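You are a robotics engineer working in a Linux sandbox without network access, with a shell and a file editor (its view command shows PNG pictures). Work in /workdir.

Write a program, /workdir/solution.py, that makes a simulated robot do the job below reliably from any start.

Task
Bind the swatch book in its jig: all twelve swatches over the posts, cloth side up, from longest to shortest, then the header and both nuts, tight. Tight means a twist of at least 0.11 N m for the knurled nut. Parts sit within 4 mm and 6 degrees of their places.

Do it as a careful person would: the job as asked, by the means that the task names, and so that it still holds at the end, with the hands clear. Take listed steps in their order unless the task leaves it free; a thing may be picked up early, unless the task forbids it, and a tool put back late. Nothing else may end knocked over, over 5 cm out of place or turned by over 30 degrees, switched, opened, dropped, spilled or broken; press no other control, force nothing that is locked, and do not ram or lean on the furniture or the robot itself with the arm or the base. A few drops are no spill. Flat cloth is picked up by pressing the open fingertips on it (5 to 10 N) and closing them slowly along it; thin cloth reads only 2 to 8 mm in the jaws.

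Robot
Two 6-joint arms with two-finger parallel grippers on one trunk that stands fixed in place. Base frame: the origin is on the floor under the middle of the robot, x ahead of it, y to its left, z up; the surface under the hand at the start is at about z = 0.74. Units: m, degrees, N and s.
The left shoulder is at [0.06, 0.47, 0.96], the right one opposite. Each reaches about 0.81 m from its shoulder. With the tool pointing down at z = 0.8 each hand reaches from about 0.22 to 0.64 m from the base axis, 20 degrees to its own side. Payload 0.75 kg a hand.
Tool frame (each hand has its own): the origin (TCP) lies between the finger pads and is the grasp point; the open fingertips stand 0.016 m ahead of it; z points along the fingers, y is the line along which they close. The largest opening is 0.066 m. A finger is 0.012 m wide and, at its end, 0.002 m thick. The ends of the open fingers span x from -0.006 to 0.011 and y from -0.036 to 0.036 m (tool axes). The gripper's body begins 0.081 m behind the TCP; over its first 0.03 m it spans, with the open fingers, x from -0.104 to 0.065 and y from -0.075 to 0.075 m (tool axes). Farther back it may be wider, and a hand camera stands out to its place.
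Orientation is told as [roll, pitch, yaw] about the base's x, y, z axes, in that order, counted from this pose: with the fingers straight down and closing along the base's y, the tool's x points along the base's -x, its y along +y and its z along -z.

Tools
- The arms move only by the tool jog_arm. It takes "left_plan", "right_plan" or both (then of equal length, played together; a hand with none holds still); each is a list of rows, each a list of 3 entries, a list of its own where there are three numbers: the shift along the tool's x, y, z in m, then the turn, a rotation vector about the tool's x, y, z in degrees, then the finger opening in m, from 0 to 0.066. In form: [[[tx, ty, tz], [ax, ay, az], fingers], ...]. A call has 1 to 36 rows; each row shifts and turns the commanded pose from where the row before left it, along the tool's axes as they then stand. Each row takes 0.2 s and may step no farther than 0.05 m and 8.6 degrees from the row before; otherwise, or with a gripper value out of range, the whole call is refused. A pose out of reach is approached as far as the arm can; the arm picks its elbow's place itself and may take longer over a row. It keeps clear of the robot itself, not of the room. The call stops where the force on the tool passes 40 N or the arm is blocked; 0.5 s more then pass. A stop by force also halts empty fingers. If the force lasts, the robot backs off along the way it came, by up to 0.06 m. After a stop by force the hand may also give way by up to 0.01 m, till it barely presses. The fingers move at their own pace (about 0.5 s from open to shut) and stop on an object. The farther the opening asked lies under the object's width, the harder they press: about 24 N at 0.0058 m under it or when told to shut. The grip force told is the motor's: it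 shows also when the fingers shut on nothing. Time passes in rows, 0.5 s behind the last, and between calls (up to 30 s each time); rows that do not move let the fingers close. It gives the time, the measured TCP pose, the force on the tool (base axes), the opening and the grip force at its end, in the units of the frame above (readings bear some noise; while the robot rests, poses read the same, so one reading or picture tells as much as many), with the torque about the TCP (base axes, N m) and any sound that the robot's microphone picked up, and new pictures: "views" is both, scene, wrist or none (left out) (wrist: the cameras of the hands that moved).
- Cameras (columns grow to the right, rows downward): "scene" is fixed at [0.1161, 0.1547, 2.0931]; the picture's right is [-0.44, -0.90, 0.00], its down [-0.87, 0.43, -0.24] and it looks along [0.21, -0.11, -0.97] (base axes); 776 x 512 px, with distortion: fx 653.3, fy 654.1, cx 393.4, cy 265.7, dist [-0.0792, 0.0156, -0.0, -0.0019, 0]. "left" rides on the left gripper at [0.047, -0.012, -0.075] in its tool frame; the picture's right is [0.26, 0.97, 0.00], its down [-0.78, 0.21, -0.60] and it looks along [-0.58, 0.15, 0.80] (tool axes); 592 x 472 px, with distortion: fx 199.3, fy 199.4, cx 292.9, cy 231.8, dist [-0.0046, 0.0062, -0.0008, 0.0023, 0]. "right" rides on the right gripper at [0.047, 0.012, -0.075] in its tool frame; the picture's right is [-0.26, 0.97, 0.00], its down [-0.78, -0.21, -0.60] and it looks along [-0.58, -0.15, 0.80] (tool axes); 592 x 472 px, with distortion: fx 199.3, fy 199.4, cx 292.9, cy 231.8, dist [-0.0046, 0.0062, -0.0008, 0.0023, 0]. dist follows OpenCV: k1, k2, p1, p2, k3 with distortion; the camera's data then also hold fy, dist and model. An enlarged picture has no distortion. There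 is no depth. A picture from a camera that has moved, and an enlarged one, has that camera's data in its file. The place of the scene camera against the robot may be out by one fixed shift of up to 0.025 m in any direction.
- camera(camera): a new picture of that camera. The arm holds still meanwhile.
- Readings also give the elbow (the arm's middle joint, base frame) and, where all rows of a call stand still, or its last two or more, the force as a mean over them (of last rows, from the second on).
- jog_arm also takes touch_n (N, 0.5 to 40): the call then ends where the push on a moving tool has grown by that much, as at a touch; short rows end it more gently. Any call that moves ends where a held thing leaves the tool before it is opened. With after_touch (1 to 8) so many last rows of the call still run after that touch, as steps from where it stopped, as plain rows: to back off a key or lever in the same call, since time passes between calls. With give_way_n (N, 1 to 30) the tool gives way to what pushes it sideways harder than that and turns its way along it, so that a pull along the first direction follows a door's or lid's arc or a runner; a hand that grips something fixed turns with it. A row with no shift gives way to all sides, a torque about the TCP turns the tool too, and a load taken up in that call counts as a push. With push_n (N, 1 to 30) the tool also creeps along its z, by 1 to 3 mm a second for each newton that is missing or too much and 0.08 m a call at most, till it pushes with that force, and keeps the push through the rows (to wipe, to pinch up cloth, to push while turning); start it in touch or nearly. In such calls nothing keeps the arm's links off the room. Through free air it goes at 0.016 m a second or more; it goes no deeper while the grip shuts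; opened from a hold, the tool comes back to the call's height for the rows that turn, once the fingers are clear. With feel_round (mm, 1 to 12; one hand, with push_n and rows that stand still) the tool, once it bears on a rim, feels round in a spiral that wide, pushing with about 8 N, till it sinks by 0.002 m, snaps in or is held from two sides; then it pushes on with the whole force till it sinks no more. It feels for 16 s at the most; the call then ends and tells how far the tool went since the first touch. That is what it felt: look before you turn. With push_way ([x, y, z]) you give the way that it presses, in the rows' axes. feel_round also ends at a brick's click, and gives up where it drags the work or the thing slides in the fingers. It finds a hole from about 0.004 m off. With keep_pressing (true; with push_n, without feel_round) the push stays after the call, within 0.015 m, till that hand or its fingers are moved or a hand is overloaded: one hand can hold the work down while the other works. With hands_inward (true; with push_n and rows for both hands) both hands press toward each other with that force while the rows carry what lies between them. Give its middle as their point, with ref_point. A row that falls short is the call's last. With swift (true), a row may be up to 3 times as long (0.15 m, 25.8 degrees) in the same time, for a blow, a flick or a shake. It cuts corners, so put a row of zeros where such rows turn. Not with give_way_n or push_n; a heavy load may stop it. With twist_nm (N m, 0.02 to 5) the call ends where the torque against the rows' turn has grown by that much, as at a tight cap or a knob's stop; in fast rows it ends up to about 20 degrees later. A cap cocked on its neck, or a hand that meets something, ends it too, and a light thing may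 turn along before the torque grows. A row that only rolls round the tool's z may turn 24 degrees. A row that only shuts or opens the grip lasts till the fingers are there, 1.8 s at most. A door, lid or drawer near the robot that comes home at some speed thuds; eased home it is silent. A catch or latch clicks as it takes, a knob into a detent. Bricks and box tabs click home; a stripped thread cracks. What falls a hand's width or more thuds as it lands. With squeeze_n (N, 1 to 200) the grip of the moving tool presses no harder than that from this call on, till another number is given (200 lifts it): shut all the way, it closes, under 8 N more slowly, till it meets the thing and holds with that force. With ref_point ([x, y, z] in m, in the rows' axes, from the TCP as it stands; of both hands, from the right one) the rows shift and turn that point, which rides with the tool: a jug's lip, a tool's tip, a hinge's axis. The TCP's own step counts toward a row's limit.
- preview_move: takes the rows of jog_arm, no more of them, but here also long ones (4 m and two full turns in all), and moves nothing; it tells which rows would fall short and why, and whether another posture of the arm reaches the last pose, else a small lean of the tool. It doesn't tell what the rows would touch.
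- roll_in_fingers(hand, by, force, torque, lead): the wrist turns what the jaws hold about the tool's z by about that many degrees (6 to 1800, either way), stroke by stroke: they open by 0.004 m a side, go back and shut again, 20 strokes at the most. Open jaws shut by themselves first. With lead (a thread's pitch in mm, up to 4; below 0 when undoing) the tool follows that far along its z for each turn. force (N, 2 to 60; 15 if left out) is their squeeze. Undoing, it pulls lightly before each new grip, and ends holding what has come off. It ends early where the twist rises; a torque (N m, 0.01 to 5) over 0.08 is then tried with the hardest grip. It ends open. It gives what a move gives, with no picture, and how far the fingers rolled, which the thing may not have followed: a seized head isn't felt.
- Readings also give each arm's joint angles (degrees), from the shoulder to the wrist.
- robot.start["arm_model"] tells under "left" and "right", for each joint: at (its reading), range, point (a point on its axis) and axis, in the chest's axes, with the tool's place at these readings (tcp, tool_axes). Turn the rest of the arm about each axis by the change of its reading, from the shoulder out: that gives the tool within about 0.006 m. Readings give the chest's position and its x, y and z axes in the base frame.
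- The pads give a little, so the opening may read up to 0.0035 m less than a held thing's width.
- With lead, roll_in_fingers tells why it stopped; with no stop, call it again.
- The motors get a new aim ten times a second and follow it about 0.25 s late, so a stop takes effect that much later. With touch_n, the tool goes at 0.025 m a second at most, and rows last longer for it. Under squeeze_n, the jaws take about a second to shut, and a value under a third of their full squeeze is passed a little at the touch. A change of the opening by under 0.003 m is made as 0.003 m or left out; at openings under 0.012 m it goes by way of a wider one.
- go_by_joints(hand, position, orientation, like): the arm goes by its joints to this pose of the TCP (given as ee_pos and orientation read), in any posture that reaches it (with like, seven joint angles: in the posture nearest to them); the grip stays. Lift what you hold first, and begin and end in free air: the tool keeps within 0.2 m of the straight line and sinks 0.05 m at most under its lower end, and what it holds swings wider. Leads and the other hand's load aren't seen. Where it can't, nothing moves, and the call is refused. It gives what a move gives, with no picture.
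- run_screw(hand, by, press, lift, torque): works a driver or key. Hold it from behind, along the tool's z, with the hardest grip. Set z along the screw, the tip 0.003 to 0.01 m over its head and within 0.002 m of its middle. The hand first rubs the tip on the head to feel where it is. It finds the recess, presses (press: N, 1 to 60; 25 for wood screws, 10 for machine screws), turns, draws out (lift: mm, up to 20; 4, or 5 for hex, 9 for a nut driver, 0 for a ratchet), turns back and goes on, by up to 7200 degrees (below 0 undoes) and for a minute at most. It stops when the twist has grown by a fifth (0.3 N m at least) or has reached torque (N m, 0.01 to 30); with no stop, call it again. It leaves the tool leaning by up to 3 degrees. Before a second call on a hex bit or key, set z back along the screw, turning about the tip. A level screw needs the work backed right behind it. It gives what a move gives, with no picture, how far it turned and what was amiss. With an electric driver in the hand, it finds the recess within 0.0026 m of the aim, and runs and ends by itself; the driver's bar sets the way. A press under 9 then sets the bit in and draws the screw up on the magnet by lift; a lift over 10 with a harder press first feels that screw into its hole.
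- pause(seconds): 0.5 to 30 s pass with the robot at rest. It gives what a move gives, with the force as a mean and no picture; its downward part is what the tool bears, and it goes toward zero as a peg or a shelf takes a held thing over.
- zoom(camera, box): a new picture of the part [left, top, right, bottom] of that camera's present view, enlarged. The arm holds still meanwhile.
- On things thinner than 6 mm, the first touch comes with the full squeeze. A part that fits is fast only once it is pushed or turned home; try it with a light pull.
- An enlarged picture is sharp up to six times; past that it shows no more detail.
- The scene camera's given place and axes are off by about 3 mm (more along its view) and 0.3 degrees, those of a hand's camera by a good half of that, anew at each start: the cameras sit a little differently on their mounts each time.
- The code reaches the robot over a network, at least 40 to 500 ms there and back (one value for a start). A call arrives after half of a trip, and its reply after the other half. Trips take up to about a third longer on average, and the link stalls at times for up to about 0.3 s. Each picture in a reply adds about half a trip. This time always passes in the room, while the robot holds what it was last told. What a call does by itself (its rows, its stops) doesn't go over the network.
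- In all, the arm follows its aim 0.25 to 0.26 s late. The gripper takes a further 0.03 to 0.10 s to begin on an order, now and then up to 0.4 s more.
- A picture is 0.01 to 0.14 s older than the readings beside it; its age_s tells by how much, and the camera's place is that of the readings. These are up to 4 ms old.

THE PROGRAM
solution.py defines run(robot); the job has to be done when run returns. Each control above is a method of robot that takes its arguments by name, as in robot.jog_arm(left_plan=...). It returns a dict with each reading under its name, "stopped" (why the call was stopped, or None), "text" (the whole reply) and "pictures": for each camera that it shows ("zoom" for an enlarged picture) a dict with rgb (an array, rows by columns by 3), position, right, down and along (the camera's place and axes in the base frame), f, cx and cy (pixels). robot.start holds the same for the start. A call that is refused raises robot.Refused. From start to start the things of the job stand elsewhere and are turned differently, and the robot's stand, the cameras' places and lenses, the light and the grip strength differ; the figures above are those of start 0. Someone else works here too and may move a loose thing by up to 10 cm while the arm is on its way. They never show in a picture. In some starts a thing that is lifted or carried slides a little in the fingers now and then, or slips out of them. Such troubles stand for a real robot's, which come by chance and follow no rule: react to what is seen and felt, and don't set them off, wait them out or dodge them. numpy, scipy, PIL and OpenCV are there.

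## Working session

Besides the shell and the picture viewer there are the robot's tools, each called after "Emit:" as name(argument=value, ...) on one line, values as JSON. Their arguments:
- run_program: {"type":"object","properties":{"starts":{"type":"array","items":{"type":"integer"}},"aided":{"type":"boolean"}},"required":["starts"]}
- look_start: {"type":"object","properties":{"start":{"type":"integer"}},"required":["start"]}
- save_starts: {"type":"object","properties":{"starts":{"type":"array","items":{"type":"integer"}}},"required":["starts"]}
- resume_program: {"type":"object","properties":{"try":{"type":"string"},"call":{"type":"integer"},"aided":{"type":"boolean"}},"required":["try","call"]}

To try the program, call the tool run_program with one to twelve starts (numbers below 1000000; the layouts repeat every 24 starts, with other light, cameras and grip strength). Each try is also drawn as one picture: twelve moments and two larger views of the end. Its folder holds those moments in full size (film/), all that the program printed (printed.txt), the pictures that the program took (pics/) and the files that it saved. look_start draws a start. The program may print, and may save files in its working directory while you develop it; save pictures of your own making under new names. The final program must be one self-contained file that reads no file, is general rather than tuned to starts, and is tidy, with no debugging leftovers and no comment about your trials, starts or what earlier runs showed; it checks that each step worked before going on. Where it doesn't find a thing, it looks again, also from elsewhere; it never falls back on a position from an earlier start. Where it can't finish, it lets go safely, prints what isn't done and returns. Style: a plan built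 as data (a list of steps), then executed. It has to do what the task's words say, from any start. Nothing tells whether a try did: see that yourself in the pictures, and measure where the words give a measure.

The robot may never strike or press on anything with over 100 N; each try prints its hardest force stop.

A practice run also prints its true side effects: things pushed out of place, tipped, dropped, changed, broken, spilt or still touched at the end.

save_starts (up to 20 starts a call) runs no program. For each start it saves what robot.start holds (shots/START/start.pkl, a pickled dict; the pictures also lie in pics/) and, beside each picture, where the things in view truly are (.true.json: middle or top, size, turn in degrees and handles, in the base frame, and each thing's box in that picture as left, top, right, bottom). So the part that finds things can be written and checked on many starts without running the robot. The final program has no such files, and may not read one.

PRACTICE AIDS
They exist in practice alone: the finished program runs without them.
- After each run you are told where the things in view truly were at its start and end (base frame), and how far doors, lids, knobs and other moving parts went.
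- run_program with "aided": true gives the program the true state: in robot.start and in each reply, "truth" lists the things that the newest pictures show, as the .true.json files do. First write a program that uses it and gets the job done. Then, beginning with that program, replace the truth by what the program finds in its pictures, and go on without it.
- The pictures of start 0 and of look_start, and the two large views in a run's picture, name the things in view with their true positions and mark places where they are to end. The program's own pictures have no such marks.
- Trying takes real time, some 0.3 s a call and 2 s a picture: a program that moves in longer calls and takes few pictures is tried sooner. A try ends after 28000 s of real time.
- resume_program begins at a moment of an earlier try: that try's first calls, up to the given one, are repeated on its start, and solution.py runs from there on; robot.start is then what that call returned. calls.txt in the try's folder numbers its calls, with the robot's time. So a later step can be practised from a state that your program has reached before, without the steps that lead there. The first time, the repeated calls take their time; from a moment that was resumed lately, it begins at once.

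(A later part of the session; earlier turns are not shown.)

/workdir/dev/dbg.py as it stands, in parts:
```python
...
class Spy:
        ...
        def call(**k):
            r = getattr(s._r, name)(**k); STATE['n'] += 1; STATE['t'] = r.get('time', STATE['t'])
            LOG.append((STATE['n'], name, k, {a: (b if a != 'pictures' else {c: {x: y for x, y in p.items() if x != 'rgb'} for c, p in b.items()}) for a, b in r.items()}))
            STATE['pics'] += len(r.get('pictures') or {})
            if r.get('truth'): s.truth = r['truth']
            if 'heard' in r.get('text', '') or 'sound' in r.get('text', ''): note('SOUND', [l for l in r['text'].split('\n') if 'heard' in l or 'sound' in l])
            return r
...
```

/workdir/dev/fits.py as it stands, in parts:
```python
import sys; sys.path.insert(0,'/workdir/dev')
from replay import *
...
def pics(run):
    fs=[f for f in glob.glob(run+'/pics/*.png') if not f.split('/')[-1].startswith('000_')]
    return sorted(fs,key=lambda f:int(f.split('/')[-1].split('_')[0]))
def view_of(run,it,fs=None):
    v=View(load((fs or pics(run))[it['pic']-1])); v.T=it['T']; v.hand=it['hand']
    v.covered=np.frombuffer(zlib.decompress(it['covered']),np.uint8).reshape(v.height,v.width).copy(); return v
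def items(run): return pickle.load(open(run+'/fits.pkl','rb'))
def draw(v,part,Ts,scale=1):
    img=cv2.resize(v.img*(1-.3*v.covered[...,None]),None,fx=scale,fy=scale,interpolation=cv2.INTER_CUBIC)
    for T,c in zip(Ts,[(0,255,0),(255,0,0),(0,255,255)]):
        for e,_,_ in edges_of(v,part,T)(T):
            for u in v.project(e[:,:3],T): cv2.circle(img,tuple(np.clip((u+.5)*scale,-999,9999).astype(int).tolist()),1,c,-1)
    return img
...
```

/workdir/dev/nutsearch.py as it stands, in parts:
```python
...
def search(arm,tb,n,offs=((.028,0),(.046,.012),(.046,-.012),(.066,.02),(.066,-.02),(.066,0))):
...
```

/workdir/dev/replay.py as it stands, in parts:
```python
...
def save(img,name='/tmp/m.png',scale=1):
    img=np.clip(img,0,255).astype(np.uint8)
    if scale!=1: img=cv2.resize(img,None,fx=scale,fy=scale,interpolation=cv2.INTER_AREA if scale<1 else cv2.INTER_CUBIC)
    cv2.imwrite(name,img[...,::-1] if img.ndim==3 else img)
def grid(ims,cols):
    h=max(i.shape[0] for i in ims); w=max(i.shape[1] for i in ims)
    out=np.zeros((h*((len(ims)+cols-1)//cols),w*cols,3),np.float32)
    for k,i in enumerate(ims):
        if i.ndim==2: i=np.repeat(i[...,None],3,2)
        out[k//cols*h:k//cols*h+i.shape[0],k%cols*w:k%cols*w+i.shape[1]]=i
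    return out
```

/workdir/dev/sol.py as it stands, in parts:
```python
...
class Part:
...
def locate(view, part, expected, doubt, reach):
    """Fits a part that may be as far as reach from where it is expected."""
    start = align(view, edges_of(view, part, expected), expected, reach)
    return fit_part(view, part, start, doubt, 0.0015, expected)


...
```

View /workdir/runs/028_start74/film.png

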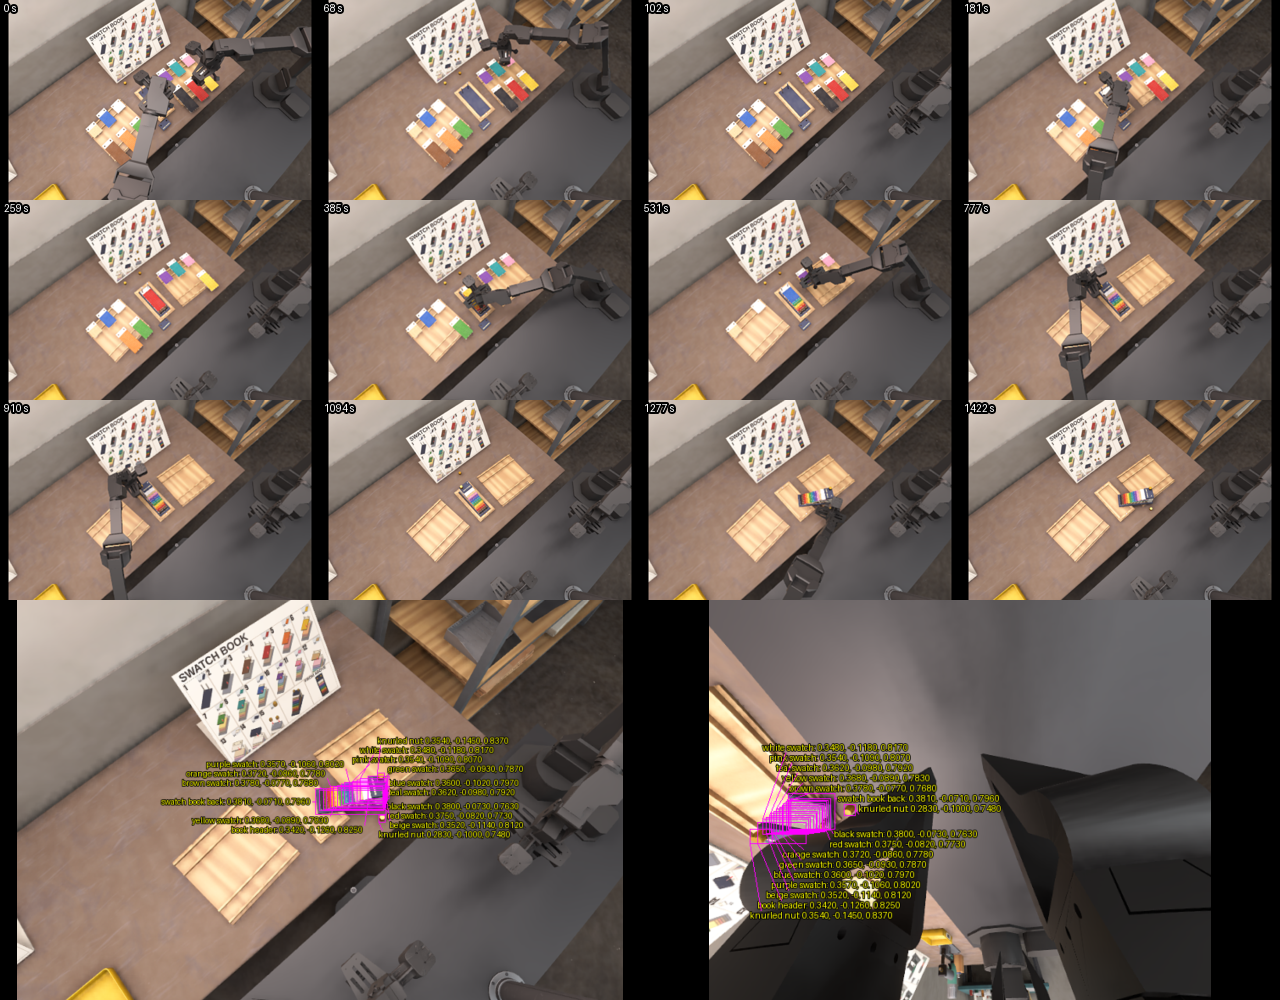

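```bash
cd /workdir; for s in 72 74 79 81; do echo == $s; grep "grip" runs/028_start$s/notes.txt | awk '{print $4,$5}' | sort | uniq -c | sort -k2 -n | awk '{printf "%s:%s ",$2,$3}'; echo;  python3 - <<EOF
import re
prev=None;out=[]
for l in open('runs/028_start$s/notes.txt'):
    if 'STEP' in l and ('screw' in l or 'tighten' in l): out.append('\n'+l.split('STEP')[1].strip()+': ')
    m=re.search(r'TURN (\S+) of (\S+) (\S+) (\S+) roll (\S+)',l)
    if m: pend='%s/%s@%.2f%s r%+.2f'%(m[1],m[2],float(m[3]),'!' if m[4]=='STIFF' else '',float(m[5])); out.append(pend)
    m=re.search(r'NUT .*\], (\S+), \S+\)',l)
    if m:
        y=float(m[1])
        if out and 'r' in out[-1] and '@' in out[-1] and '>' not in out[-1] and prev is not None: out[-1]+='>%d; '%((prev-y+180)%360-180)
        prev=y
t=''.join(out)
for l in t.split('\n'): print(l if len(l)<420 else l[:30]+' ... '+l[-380:])
EOF
done
```

```text
== 72
15.7:18.3 15.7:19.0 16.3:22.6 57.0:26.0 57.0:26.3 57.0:26.8 57.0:26.7 57.0:26.6 57.0:26.5 

screw the left nut down 0: 90/ ... 120@0.06 r-0.02>118; 121/120@0.06 r+0.06>120; 121/120@0.06 r-0.04>123; 121/120@0.06 r+0.01>118; 121/121@0.06 r-0.01>120; 120/120@0.06 r-0.06>124; 120/120@0.06 r+0.06>115; 120/120@0.06 r+0.02>120; 121/120@0.06 r+0.01>126; 121/120@0.06 r+0.05>115; 120/120@0.06 r-0.01>120; 40/40@0.06 r+0.08>41; 40/40@0.06 r+0.06>43; 40/40@0.06 r+0.06>40; 40/40@0.06 r-0.04>34; 3/40@0.06! r+0.03>2; 
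tighten the left nut 0: 27/28@0.22 r-0.00>6; 28/28@0.22 r+0.05>2; 28/28@0.22 r-0.01>1; 28/28@0.12 r+0.04>0; 28/28@0.12 r-0.01>1; 28/28@0.12 r-0.00>0; 28/28@0.12 r-0.00>1; 28/28@0.12 r+0.00>0; 9/28@0.12! r-0.04>0; 
screw the right nut down 0: 84 ... /100@0.06 r+0.04>96; 100/100@0.06 r+0.08>100; 100/100@0.06 r+0.12>104; 100/100@0.06 r+0.08>101; 100/100@0.06 r+0.07>100; 100/100@0.06 r+0.01>93; 100/100@0.06 r+0.09>103; 100/100@0.06 r+0.00>102; 100/100@0.06 r+0.06>100; 100/100@0.06 r+0.07>94; 101/100@0.06 r+0.09>101; 64/64@0.06 r+0.12>58; 41/40@0.06 r+0.12>41; 41/40@0.06 r+0.08>41; 40/40@0.06 r+0.01>40; 15/40@0.06! r-0.02>16; 
tighten the right nut 0: 27/28@0.22 r-0.00>6; 28/28@0.22 r-0.07>1; 28/28@0.22 r-0.05>0; 
retighten the left nut 0: 27/28@0.22 r-0.00>0; 10/28@0.12! r+0.01>1; 
== 74
15.7:17.4 15.7:17.6 15.7:17.7 16.1:17.6 16.1:18.7 16.1:19.2 57.0:22.1 57.0:22.2 57.0:22.8 57.0:22.9 57.0:23.1 57.0:23.2 57.0:22.6 57.0:23.0 57.0:22.4 

screw the left nut down 0: 91/ ... ; 121/120@0.06 r-0.02>121; 121/120@0.06 r+0.01>119; 121/120@0.06 r+0.01>120; 121/120@0.06 r+0.03>127; 120/120@0.06 r-0.03>113; 120/120@0.06 r-0.06>119; 121/121@0.06 r+0.01>123; 120/120@0.06 r+0.04>116; 119/120@0.06 r-0.02>108; 40/40@0.06 r+0.14>34; 40/40@0.06 r+0.10>37; 41/40@0.06 r+0.12>36; 40/40@0.06 r+0.06>36; 40/40@0.06 r-0.02>32; 40/40@0.06 r+0.11>5; 7/40@0.06! r+0.02>-1; 
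tighten the left nut 0: 27/28@0.22 r-0.01>9; 28/28@0.22 r-0.07>1; 27/28@0.22 r+0.01>1; 27/28@0.12 r-0.04>1; 28/28@0.12 r-0.02>0; 
tighten the left nut 1: 
tighten the left nut 2: 
tighten the left nut 3: 
tighten the left nut 4: 
== 79
15.8:16.0 16.1:17.2 57.0:20.3 57.0:20.4 57.0:20.5 57.0:20.8 57.0:21.0 57.0:20.7 57.0:20.6 57.0:20.9 57.1:20.2 

screw the left nut down 0: 90/ ... 20@0.06 r+0.01>121; 120/120@0.06 r+0.02>120; 120/120@0.06 r+0.04>119; 120/120@0.06 r-0.04>121; 120/120@0.06 r+0.04>120; 121/120@0.06 r+0.02>119; 121/121@0.06 r+0.07>123; 121/120@0.06 r+0.07>119; 120/120@0.06 r+0.05>120; 121/121@0.06 r-0.02>122; 121/120@0.06 r-0.01>119; 41/40@0.06 r+0.02>38; 40/40@0.06 r+0.07>31; 41/40@0.06 r+0.08>36; 40/40@0.06 r+0.02>35; 12/40@0.06! r+0.08>7; 
tighten the left nut 0: 27/28@0.22 r-0.09>16; 27/28@0.22 r-0.11>0; 28/28@0.22 r-0.11>1; 
screw the right nut down 0: 88 ... +0.01>102; 101/100@0.06 r+0.02>100; 101/100@0.06 r+0.06>96; 100/100@0.06 r-0.01>99; 101/100@0.06 r+0.04>102; 101/101@0.06 r+0.04>99; 101/100@0.06 r-0.02>95; 101/101@0.06 r+0.03>104; 77/76@0.06 r+0.08>74; 41/40@0.06 r+0.07>41; 41/40@0.06 r+0.10>40; 42/40@0.06 r+0.07>37; 41/40@0.06 r+0.12>37; 41/40@0.06 r+0.09>37; 41/40@0.06 r+0.08>34; 41/40@0.06 r+0.11>36; 41/40@0.06 r+0.08>36; 
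tighten the right nut 0: 28/28@0.22 r+0.07>28; 29/28@0.22 r+0.05>30; 28/28@0.22 r+0.04>28; 28/28@0.12 r-0.01>12; 28/28@0.12 r-0.01>1; 28/28@0.12 r-0.00>0; 28/28@0.12 r+0.01>1; 28/28@0.12 r+0.00>1; 28/28@0.12 r+0.04>0; 28/28@0.12 r+0.04>1; 29/28@0.12 r+0.09
tighten the right nut 1: 29/28@0.22 r+0.02>6; 28/28@0.22 r+0.04>0; 28/28@0.22 r+0.03>1; 28/28@0.12 r+0.01>0; 28/28@0.12 r+0.01>1; 7/28@0.12! r-0.09>-1; 
retighten the left nut 0: 27/28@0.22 r-0.15>1; 
== 81
15.6:20.8 15.8:17.2 15.9:21.6 56.9:26.1 56.9:26.2 56.9:26.3 56.9:26.9 56.9:27.0 56.9:27.3 56.9:26.5 56.9:26.6 56.9:26.7 56.9:26.4 57.0:26.9 

screw the left nut down 0: 90/ ... 116@0.06 r+0.04>109; 116/116@0.06 r+0.05>113; 116/116@0.06 r+0.01>116; 116/116@0.06 r+0.02>117; 116/116@0.06 r+0.04>117; 116/116@0.06 r+0.05>112; 116/116@0.06 r+0.04>108; 116/116@0.06 r+0.06>108; 116/116@0.06 r+0.02>113; 116/116@0.06 r+0.02>114; 105/105@0.06 r+0.09>106; 40/40@0.06 r+0.08>39; 40/40@0.06 r+0.11>41; 40/40@0.06 r+0.09>40; 40/40@0.06 r-0.07>42; 3/40@0.06! r+0.02>4; 
tighten the left nut 0: 28/28@0.22 r-0.06>18; 27/28@0.22 r-0.12>2; 27/28@0.22 r-0.08>1; 
screw the right nut down 0: 90 ... .10>95; 96/96@0.06 r+0.04>99; 96/96@0.06 r+0.11>95; 96/96@0.06 r+0.14>95; 96/96@0.06 r-0.08>98; 96/96@0.06 r+0.07>94; 96/96@0.06 r+0.12>94; 96/96@0.06 r+0.05>98; 96/96@0.06 r+0.08>94; 96/96@0.06 r+0.07>96; 96/96@0.06 r+0.11>98; 96/96@0.06 r+0.10>94; 96/96@0.06 r+0.10>96; 96/96@0.06 r+0.06>98; 40/40@0.06 r+0.08>41; 39/40@0.06 r-0.07>35; 40/40@0.06 r-0.10>8; 2/40@0.06! r+0.01>4; 
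tighten the right nut 0: 29/28@0.22 r+0.13>1; 28/28@0.22 r+0.09>0; 27/27@0.22 r+0.05>0; 28/28@0.12 r+0.10>1; 1/28@0.12! r-0.04>0; 
retighten the left nut 0: 27/28@0.22 r-0.12>5; 
```

```bash
cd /workdir; grep -n "!!!!" -B16 -A12 runs/028_start76/notes.txt | cut -c1-190 | head -110
```

```text
419-431 t594   down [ 0.7 -1.3 -3.1] [ 0.2  0.  -0.2] [ 0.3 -1.4  3.1]
420-432 t595   grip 57.0 24.6 [ 0.4 -1.6  3.1]
421-434 t597   inspect [0.5 0.2 1.3] [ 0.4 -0.3 -0.6] [1.   0.79] [0.92 1.  ] at [250.6  96.  779.9] yaw 42.2 tilt [-0.1 -0.2]
422-437 t602   inspect [-0.2 -0.1  0.1] [0.  0.1 0.1] [1.   0.79] [1. 1.] at [451.7 112.5 832.4] yaw -0.0 tilt [ 0.4 -0.3]
423-437 t602    post score 1.01 fall 36
424-437 t602    post score 1.06 fall 41
425-437 t602   posts [-0.4 -0.6 -0.3]
426-438 t604    settle 0 [-1.3  0.1  2.5] 0.0
427-439 t605    settle 1 [ 0.  -1.1  1.1] 0.1
428-440 t606    lowered [-0.3 -0.1 -0.1]
429-441 t606   inspect [0.4 0.1 0.2] [-0.6  3.2 -0.4] [1.   0.77] [0.54 0.86] at [479.8 112.6 834.4] yaw -0.5 tilt [3.2 0.6]
430-441 t606   DEPTH the header left 0 8.0 8.1 [0.4 0.4]
431-442 t608    lowered [ 0.7  0.6 -0. ]
432-443 t608   inspect [-0.4 -0.2 -0.1] [ 0.5 -3.   0.4] [1.   0.79] [0.54 0.85] at [479.9 112.7 825.4] yaw 0.2 tilt [-1.5 -1. ]
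433-443 t608   DEPTH the header left 0 17.0 16.9 [0.4 0.6]
434-446 t610   stack the header [-1.1  0.8  1. ] [-4.2 -1.8 -0.4] [1. 1.] [0.33 0.74]
435:446 t610 !!!! Trouble('the header is not to be seen on the stack')
436-456 t617 ==== STEP put the header over the posts 1
437-465 t639   stack the header [ 0.6 -0.2 -1.8] [0.1 0.2 0.4] [1. 1.] [0.67 1.  ]
438-465 t639 ==== STEP screw the left nut down 0
439-465 t639 == LEG the left nut left cost 1.2 lean 21 [561.8  90.9 756. ] yaw 0.0 tilt [-0.  0.] 
440-467 t643   refit the left nut [0.1 0.6 0.2] [ 0.3 -0.6  0. ] [1. 1.] [1. 1.]
441-468 t645   down [ 1.3 -0.3  0.8] [0.2 0.2 0.1] [-0.8 -0.5 -1.2]
442-469 t645   refit the left nut [-0.1 -0.  -0.2] [ 0.2 -0.6  0. ] [1. 1.] [1. 1.]
443-470 t646   down [-0.1 -0.5  0.4] [ 0.2 -0.  -0.1] [ 0.3 -0.4 -0.3]
444-471 t647   grip 16.3 19.9 [ 0.8  0.  -0.4]
445-473 t649   inspect [0.1 0.2 0.4] [ 0.4 -0.4 -0. ] [0.83 0.5 ] [0.95 1.  ] at [561.2  90.6 785.1] yaw 13.9 tilt [-0.2 -0.2]
446-476 t653   header [-0.2 -0.1  0.1] [-0.1 -0.4 -0. ] [1. 1.] [0.67 1.  ]
447-476 t653   inspect [ 0.2 -0.  -0.2] [0.1 0.2 0. ] [0.83 0.5 ] [1. 1.] at [481.8 133.4 866.4] yaw 6.3 tilt [ 0.1 -0.1]
--
625-684 t1080    settle 0 [-0.5  1.1 -0.8] 0.0
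626-686 t1087   TURN 121 of 120 0.06 free roll 0.106 [-1.2 -0.1 -1.1] 16.3
627-689 t1092   header [-3.9  0.5 -6.8] [-0.3 -0.  -1.3] [0.79 0.7 ] [0.   0.59]
628-689 t1092   NUT [ 3.6  0.6 11. ] to go 9.6 [1. 1.] [1.   0.93] ([0.478, 0.101, 0.835], 19.0, 0)
629-689 t1092    settle 0 [-0.5  0.2 -0.2] 0.1
630-691 t1099   TURN 121 of 120 0.06 free roll 0.007 [-1.  -0.8 -0.3] 15.5
631-694 t1105   header [-3.1 -0.1 -6.8] [-0.3  0.  -1.4] [0.79 0.71] [0.   0.57]
632-694 t1105   NUT [ 3.7  0.5 10.6] to go 9.4 [1. 1.] [0.96 1.  ] ([0.479, 0.1, 0.835], -102.0, 0)
633-694 t1105    settle 0 [-0.3  1.2 -0.7] 0.0
634-696 t1112   TURN 120 of 120 0.06 free roll 0.011 [-1.9 -0.7 -1. ] 15.9
635-699 t1118   header [-3.1 -0.3 -7. ] [-0.1 -0.  -1.5] [0.79 0.71] [0.05 0.6 ]
636-699 t1118   NUT [ 3.7  0.5 10.5] to go 9.0 [1. 1.] [1.   0.93] ([0.479, 0.1, 0.835], 143.0, 0)
637-699 t1118    settle 0 [-0.5  0.6 -0.5] 0.0
638-701 t1125   TURN 121 of 120 0.06 free roll 0.048 [-0.9  0.1 -0.7] 16.3
639-704 t1130   header [-3.7 -0.3 -5.2] [-0.4  0.1 -1. ] [0.67 0.7 ] [0.   0.59]
640-704 t1130   NUT [4.3 1.1 8.3] to go 8.9 [1. 1.] [1. 1.] ([0.479, 0.1, 0.834], 23.0, 0)
641:704 t1130 !!!! Trouble('the right nut is not on its post')
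642-714 t1137 ==== STEP screw the right nut down 1
643-723 t1152   header [0.3 0.8 1. ] [-0.1 -0.2 -1.1] [0.  0.7] [0.   0.91]
644-723 t1152   NUT [-1.   0.9  4.2] to go 6.0 [1. 1.] [1.   0.93] ([0.479, 0.1, 0.834], 23.0, 0)
645-725 t1156   header [0.  1.3 0.8] [-0.2 -0.4 -1.2] [0.   0.73] [0.   0.96]
646-725 t1156   NUT [ 0.8 -0.2  2.3] to go 4.5 [1. 1.] [1. 1.] ([0.479, 0.1, 0.834], 23.0, 0)
647-727 t1158   header [-3.4  0.6 -6.7] [-0.2  0.2 -1. ] [0.79 0.7 ] [0.   0.67]
648-727 t1158   NUT [3.9 0.6 9.9] to go 2.6 [1. 1.] [0.92 1.  ] ([0.479, 0.1, 0.834], 23.0, 0)
649-727 t1158    settle 0 [-1.3 -0.9 -0.3] 0.0
650-728 t1159    settle 1 [-0.1 -0.7 -0.9] 0.0
651-730 t1164   TURN 121 of 120 0.06 free roll 0.039 [-1.1 -0.1 -1. ] 15.5
652-733 t1170   header [-4.2 -0.  -4.6] [-0.1 -0.1 -1.1] [0.67 0.7 ] [0.06 0.67]
653-733 t1170   NUT [4.9 1.3 7.2] to go 8.3 [1. 1.] [1. 1.] ([0.479, 0.101, 0.834], -100.0, 0)
654:733 t1170 !!!! Trouble('the right nut is not on its post')
655-743 t1177 ==== STEP screw the right nut down 2
656-752 t1192   header [0.2 1.2 1. ] [-0.1 -0.3 -1.1] [0.   0.71] [0. 1.]
657-752 t1192   NUT [-0.   0.3  2.8] to go 6.0 [1. 1.] [0.96 0.96] ([0.479, 0.101, 0.834], -100.0, 0)
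658-754 t1196   header [0.  1.5 0.8] [-0.2 -0.4 -1.2] [0.   0.74] [0.   0.94]
659-754 t1196   NUT [ 0.9 -0.3  2. ] to go 3.1 [1. 1.] [1. 1.] ([0.479, 0.101, 0.834], -100.0, 0)
660-756 t1197   header [-2.6  0.4 -6.2] [-0.2  0.  -1.1] [0.62 0.7 ] [0.   0.59]
661-756 t1197   NUT [3.5 0.8 8.9] to go 2.3 [1. 1.] [1. 1.] ([0.479, 0.101, 0.834], -100.0, 0)
662-756 t1197    settle 0 [-1.1 -0.5 -0.8] 0.0
663-758 t1203   TURN 120 of 120 0.06 free roll 0.046 [-1.6 -0.3 -2.1] 15.5
664-761 t1208   header [-3.3  0.6 -6.4] [-0.5 -0.1 -1.2] [0.71 0.7 ] [0.   0.74]
665-761 t1208   NUT [4.1 0.6 8.7] to go 7.3 [1. 1.] [1.   0.96] ([0.479, 0.101, 0.834], 147.0, 0)
666:761 t1208 !!!! Trouble('the right nut is not on its post')
667-771 t1216 ==== STEP screw the right nut down 3
668-780 t1231   header [-0.   0.9  1.1] [-0.2 -0.3 -1.2] [0.   0.71] [0. 1.]
669-780 t1231   NUT [-0.9  0.7  3.4] to go 6.0 [1. 1.] [0.96 0.93] ([0.479, 0.101, 0.834], 147.0, 0)
670-782 t1234   header [-0.   1.6  1.1] [-0.3 -0.3 -1.3] [0.   0.73] [0.   0.94]
671-782 t1234   NUT [ 0.9 -0.3  1.6] to go 3.7 [1. 1.] [1. 1.] ([0.479, 0.101, 0.834], 147.0, 0)
672-784 t1236   header [-3.3  0.6 -6.5] [-0.7  0.4 -0.9] [0.75 0.7 ] [0.   0.63]
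673-784 t1236   NUT [3.9 0.6 8.7] to go 1.9 [1. 1.] [1. 1.] ([0.479, 0.101, 0.834], 147.0, 0)
674-784 t1236    settle 0 [-0.1 -0.6  0.6] 0.0
675-786 t1242   TURN 121 of 120 0.06 free roll 0.057 [-1.9 -0.3 -1.3] 16.3
676-789 t1247   header [-4.4  0.2 -4.1] [-0.4  0.2 -1. ] [0.58 0.7 ] [0.   0.59]
677-789 t1247   NUT [4.6 1.5 6.1] to go 7.1 [1. 1.] [1. 1.] ([0.479, 0.101, 0.833], 27.0, 0)
678:789 t1247 !!!! Trouble('the right nut is not on its post')
679-799 t1254 ==== STEP screw the right nut down 4
680-808 t1269   header [-0.3  1.1  1.1] [-0.1 -0.2 -1.1] [0.04 0.71] [0. 1.]
681-808 t1269   NUT [-1.1  0.8  3.4] to go 6.0 [1. 1.] [1.   0.93] ([0.479, 0.101, 0.833], 27.0, 0)
682-810 t1272   header [-0.7  1.9  0.7] [-0.3 -0.3 -1.3] [0.   0.71] [0.   0.98]
683-810 t1272   NUT [ 0.7 -0.3  1.4] to go 3.7 [1. 1.] [1.   0.93] ([0.479, 0.101, 0.833], 27.0, 0)
684-812 t1274   header [-3.5  0.7 -6.4] [-0.4  0.2 -1. ] [0.62 0.7 ] [0.   0.65]
685-812 t1274   NUT [3.9 0.7 8.6] to go 1.7 [1. 1.] [0.96 0.96] ([0.479, 0.101, 0.833], 27.0, 0)
686-812 t1274    settle 0 [-0.9 -0.1 -0.3] 0.0
687-814 t1280   TURN 121 of 120 0.06 free roll 0.075 [-1.4  0.9 -1.9] 15.5
688-817 t1285   header [-4.1  0.4 -5.1] [-0.1  0.2 -1. ] [0.62 0.7 ] [0.07 0.59]
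689-817 t1285   NUT [4.3 1.  7.2] to go 6.9 [1. 1.] [0.96 1.  ] ([0.479, 0.101, 0.833], -98.0, 0)
690:817 t1285 !!!! Trouble('the right nut is not on its post')
691-817 t1285 ==== STEP take the hands clear 0
```

```bash
cd /workdir; grep -n "!!!!" -B12 -A9 runs/028_start80/notes.txt | cut -c1-190 | head -80
```

```text
304-296 t405    lowered [-2.9 -4.9  2. ]
305-297 t405   inspect [-0.3  0.   5.2] [ 0.1 -6.6  0.1] [1.   1.   0.52 0.  ] [1.   0.94 1.   0.  ] at [513.9 -34.8 828.8] yaw -0.2 tilt [-7.1  0.4]
306-297 t405   DEPTH swatch 8 left 0 17.0 9.5 [-3.8 -5.4]
307-298 t411    lowered [-7.6 -4.7 -6.7]
308-299 t411   inspect [-0.7  0.1  6.6] [ 0.  -8.5  0.1] [1.  1.  0.5 0. ] [1.   0.97 1.   0.  ] at [508.4 -34.5 826.4] yaw -0.2 tilt [-14.4  -0.3]
309-299 t411   DEPTH swatch 8 left 1.3 17.0 11.8 [-9.4 -5.1]
310-300 t418    lowered [8.5 2.1 8. ]
311-301 t418   inspect [ 0.2  0.  -0.1] [0.  0.1 0.1] [1.   1.   0.48 0.  ] [1. 1. 1. 0.] at [524.1 -27.4 841.5] yaw 0.7 tilt [-15.7   0.3]
312-301 t418   DEPTH swatch 8 left 2.0 17.0 -3.4 [6.3 2. ]
313-302 t424    lowered [ 2.9  2.4 -7.5]
314-303 t424   inspect [-0.7  0.1  6.9] [-0.3 -9.3  0.1] [1.  1.  0.5 0. ] [0.92 1.   1.   0.  ] at [516.4 -27.4 832.6] yaw 0.3 tilt [-23.2  -0.6]
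315-303 t424   DEPTH swatch 8 left 2.8 17.0 5.3 [-1.4  2. ]
316:303 t424 !!!! Trouble('swatch 8 sits too far askew in the fingers')
317-305 t428   inspect [-0.2 -0.   0.1] [-0.  0. -0.] [1.   1.   0.46 0.  ] [1. 1. 1. 0.] at [607.9 229.1 780.2] yaw 4.2 tilt [-0.4 -0.4]
318-306 t429    settle 0 [0.4 1.2 0.1] 0.0
319-310 t433   refit swatch 8 [ 1.3 -0.  -0.4] [-0.1 -0.3  0.1] [1.   1.   0.66 0.  ] [1. 1. 1. 0.]
320-320 t440 ==== STEP put swatch 8 over the posts 1
321-320 t440 == LEG swatch 8 left cost 3.4 lean 35 [604.7 220.7 758.9] yaw 3.7 tilt [0. 0.] 
322-322 t453   refit swatch 8 [-0.2  0.2  0.1] [-0.1 -0.4 -0.1] [1.   1.   0.68 0.  ] [1. 1. 1. 0.]
323-323 t455   down [1.2 2.2 1. ] [-0.1  0.2 -0.1] [-0.5  2.1 -1.5]
324-324 t455   refit swatch 8 [-0.   0.   0.3] [-0.1 -0.5  0.1] [1.   1.   0.74 0.  ] [1. 1. 1. 0.]
325-325 t456   down [0.5 0.3 0.6] [ 0.   0.2 -0. ] [-0.1  0.3 -0.8]
--
647-674 t1021   refit the right nut [0.2 0.2 0.2] [-0.3  0.   0. ] [1. 1.] [0.96 1.  ]
648-675 t1022   down [-2.1  1.7 -0.4] [-0.3 -0.5  0.3] [ 2.  -0.6  1.6]
649-676 t1022   refit the right nut [-0.3  0.2  0.3] [-0.3  0.2 -0. ] [1. 1.] [0.71 1.  ]
650-677 t1023   down [-1.8  0.9 -0.1] [-0.3 -0.4 -0.2] [ 1.3 -0.9  1.2]
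651-678 t1024   grip 15.9 21.5 [ 1.1 -1.4  0.8]
652-680 t1026   inspect [-2.8 -0.1 -2. ] [ 1.7  1.6 -0. ] [0.71 0.79] [0.59 0.36] at [482.   48.7 785.5] yaw -68.7 tilt [-1.1 -1.8]
653-680 t1026   inspect [ 0.4 -0.6  2.3] [ 1.6 -7.   0.1] [0.79 0.5 ] [0.58 0.21] at [482.7  45.5 789.8] yaw -68.4 tilt [-4.1  6.1]
654-680 t1026   inspect [-1.9 -0.7 -1.4] [ 4.6  8.8 -0.3] [0.75 0.75] [0.56 0.33] at [481.7  47.7 786. ] yaw -69.3 tilt [-1.1 -9.6]
655-680 t1026   inspect [-0.8 -1.3  3.1] [ 0.9 -9.9  0.1] [0.83 0.5 ] [0.4  0.21] at [481.6  46.4 790.6] yaw -68.4 tilt [-4.5  9.1]
656-680 t1026   inspect [ 1.6 -0.6 -1.6] [ 3.8 21.6 -0.5] [0.75 0.71] [0.83 0.3 ] at [483.2  44.4 785.9] yaw -69.9 tilt [  4.1 -20.7]
657-680 t1026   inspect [-0.3  0.2  0.9] [  3.7 -17.6   0.9] [0.79 0.5 ] [0.42 0.07] at [483.2  46.5 788.4] yaw -67.2 tilt [-9.8 14.9]
658-680 t1026   inspect [ 5.3 -1.6 -0.1] [ 8.2 21.1 -1.9] [0.79 0.54] [1.   0.13] at [483.6  40.7 787.4] yaw -72.0 tilt [ -0.3 -21.8]
659:680 t1026 !!!! Trouble('the right nut is not to be seen in the fingers')
660-693 t1037 ==== STEP screw the right nut down 1
661-693 t1037 == LEG the right nut left cost 2.8 lean 39 [478.7  46.5 756.5] yaw 0.0 tilt [-0.  0.] 
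662-695 t1046   refit the right nut [-0.   1.6  1.1] [-0.2  1.2  0. ] [1. 1.] [0.58 0.46]
663-695 t1046   refit the right nut [-0.1  1.8  1.3] [-0.2  2.   0. ] [1. 1.] [0.58 0.46]
664-695 t1046   refit the right nut [-4.7  8.  10.7] [-0.9 -0.5  0. ] [1. 1.] [0.46 0.25]
665-695 t1046   refit the right nut [ 2.1 -2.3 -4. ] [ 6.2  6.1 -0. ] [1. 1.] [0.5  0.43]
666-695 t1046   refit the right nut [-6.1 10.4 13.5] [-1.5  0.2  0. ] [1. 1.] [0.42 0.18]
667-695 t1046   refit the right nut [ 10.7 -16.5 -13. ] [-5.8  2.2 -0. ] [1. 1.] [0.33 0.39]
668:695 t1046 !!!! Trouble('the right nut is not where it was')
669-705 t1053 ==== STEP screw the right nut down 2
670-714 t1064   header [ 0.5 -0.9  0.4] [-0.3  0.1 -0.7] [0.17 0.71] [0.5 1. ]
671-714 t1064   NUT [-0.  -0.5  5.3] to go 6.0 [1. 1.] [0.08 0.29] ([0.528, -0.011, 0.832], -176.0, 0)
672-723 t1081 == LEG the right nut left cost 2.7 lean 39 [663.4 164.7 773.8] yaw -0.0 tilt [0. 0.] 
673-725 t1085   refit the right nut [2.3 1.8 7. ] [-0.7 -0.4  0. ] [0.92 1.  ] [0.59 0.11]
674-725 t1085   refit the right nut [7.7 0.1 2.7] [-5.9 -0.8  0. ] [1. 1.] [0.46 0.18]
675-725 t1085   refit the right nut [-6.3  1.7 14.4] [4.5 0.6 0. ] [0.75 1.  ] [0.56 0.21]
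676-725 t1085   refit the right nut [17.7 -2.9 -3.9] [-7.6 -0.1  0. ] [0.83 1.  ] [0.4  0.61]
677-725 t1085   refit the right nut [-15.3   6.6  17.3] [4.3 0.1 0. ] [1. 1.] [0.42 0.07]
678-725 t1085   refit the right nut [23.2 -4.5 -8.7] [-6.3  1.   0. ] [1. 1.] [0.38 0.68]
679:725 t1085 !!!! Trouble('the right nut is not where it was')
680-735 t1094 ==== STEP screw the right nut down 3
681-742 t1094   moved the right nut [478.8  46.5 756. ] yaw 0.0 tilt [-0.  0.]
682-742 t1094 == LEG the right nut left cost 2.8 lean 39 [478.8  46.5 756. ] yaw 0.0 tilt [-0.  0.] 
683-744 t1107   refit the right nut [-0.   1.6  1.8] [-0.4  1.1  0. ] [1. 1.] [0.54 0.46]
684-744 t1107   refit the right nut [0.4 1.4 1.3] [ 1.   4.1 -0. ] [1. 1.] [0.5  0.46]
685-744 t1107   refit the right nut [-4.1  6.5 10.5] [ 2.9 -0.4  0. ] [1. 1.] [0.38 0.25]
686-744 t1107   refit the right nut [ 3.4 -5.5 -7.2] [ 4.2 -2.3  0. ] [1. 1.] [0.54 0.29]
687-744 t1107   refit the right nut [-7.  12.2 15.9] [ 0.2  1.3 -0. ] [1. 1.] [0.46 0.18]
688-744 t1107   refit the right nut [  7.5 -19.  -14.2] [-3.1 -3.4  0. ] [1. 1.] [0.42 0.54]
689:744 t1107 !!!! Trouble('the right nut is not where it was')
690-754 t1114 ==== STEP screw the right nut down 4
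691-763 t1126   header [ 0.6 -0.8  0.6] [-0.2  0.1 -0.7] [0.17 0.71] [0.5 1. ]
692-763 t1126   NUT [ 0.4 -0.4  4.6] to go 6.0 [1. 1.] [0.08 0.25] ([0.528, -0.011, 0.832], -176.0, 0)
693-772 t1143 == LEG the right nut left cost 11.1 lean 45 [686.  170.7 753.4] yaw -0.0 tilt [-0.  0.] STOP [352.  60. 756.] yaw -120.0 tilt [0. 0.]
694-774 t1148   refit the right nut [ 7.8 -5.1  2.8] [-0.3  0.9 -0. ] [1. 1.] [0.38 0.39]
695-774 t1148   refit the right nut [ 8.2 -5.   2.5] [-1.8  1.7  0. ] [1. 1.] [0.42 0.32]
696-774 t1148   refit the right nut [ -4.  -11.5  12.5] [-1.  -2.6  0. ] [0.96 1.  ] [0.48 0.46]
697-774 t1148   refit the right nut [13.6 -2.5 -1.8] [ 2.5 -2.4 -0. ] [1. 1.] [0.33 0.29]
698-774 t1148   refit the right nut [-17.3  -5.9  18.2] [-2.  -1.9 -0. ] [0.96 1.  ] [0.52 0.14]
699-774 t1148   refit the right nut [ 23.9  -0.4 -10.2] [-5.1 -2.8  0. ] [1. 1.] [0.54 0.32]
700:774 t1148 !!!! Trouble('the right nut is not where it was')
701-774 t1148 ==== STEP take the hands clear 0
```

```bash
cd /workdir; cat > dev/show.py <<'EOF'
"""show.py run:call[:kind] ... -> /tmp/m.png with the first locate() of these calls (green expected, red result)"""
import sys; sys.path.insert(0,'/workdir/dev')
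from fits import *
out=[]
for a in sys.argv[1:]:
    a=a.split(':'); run=glob.glob('runs/'+a[0].replace('_','_start'))[0]; fs=pics(run)
    for it in items(run):
        if it['name']=='locate' and it['n']==int(a[1]) and (len(a)<3 or it['part'][0]==a[2]):
            v=view_of(run,it,fs); part=Part(*it['part'])
            im=draw(v,part,[it['a'][0],it['result']]); cv2.putText(im,':'.join(a),(5,20),0,.6,(255,255,0),2); out.append(im); break
save(grid(out,3 if len(out)>4 else 2),scale=.85 if len(out)>4 else 1)
EOF
python3 dev/show.py 028_76:446 028_76:727:header 028_80:676 028_80:680 028_80:695 028_80:725
```

```text
(no output)
```

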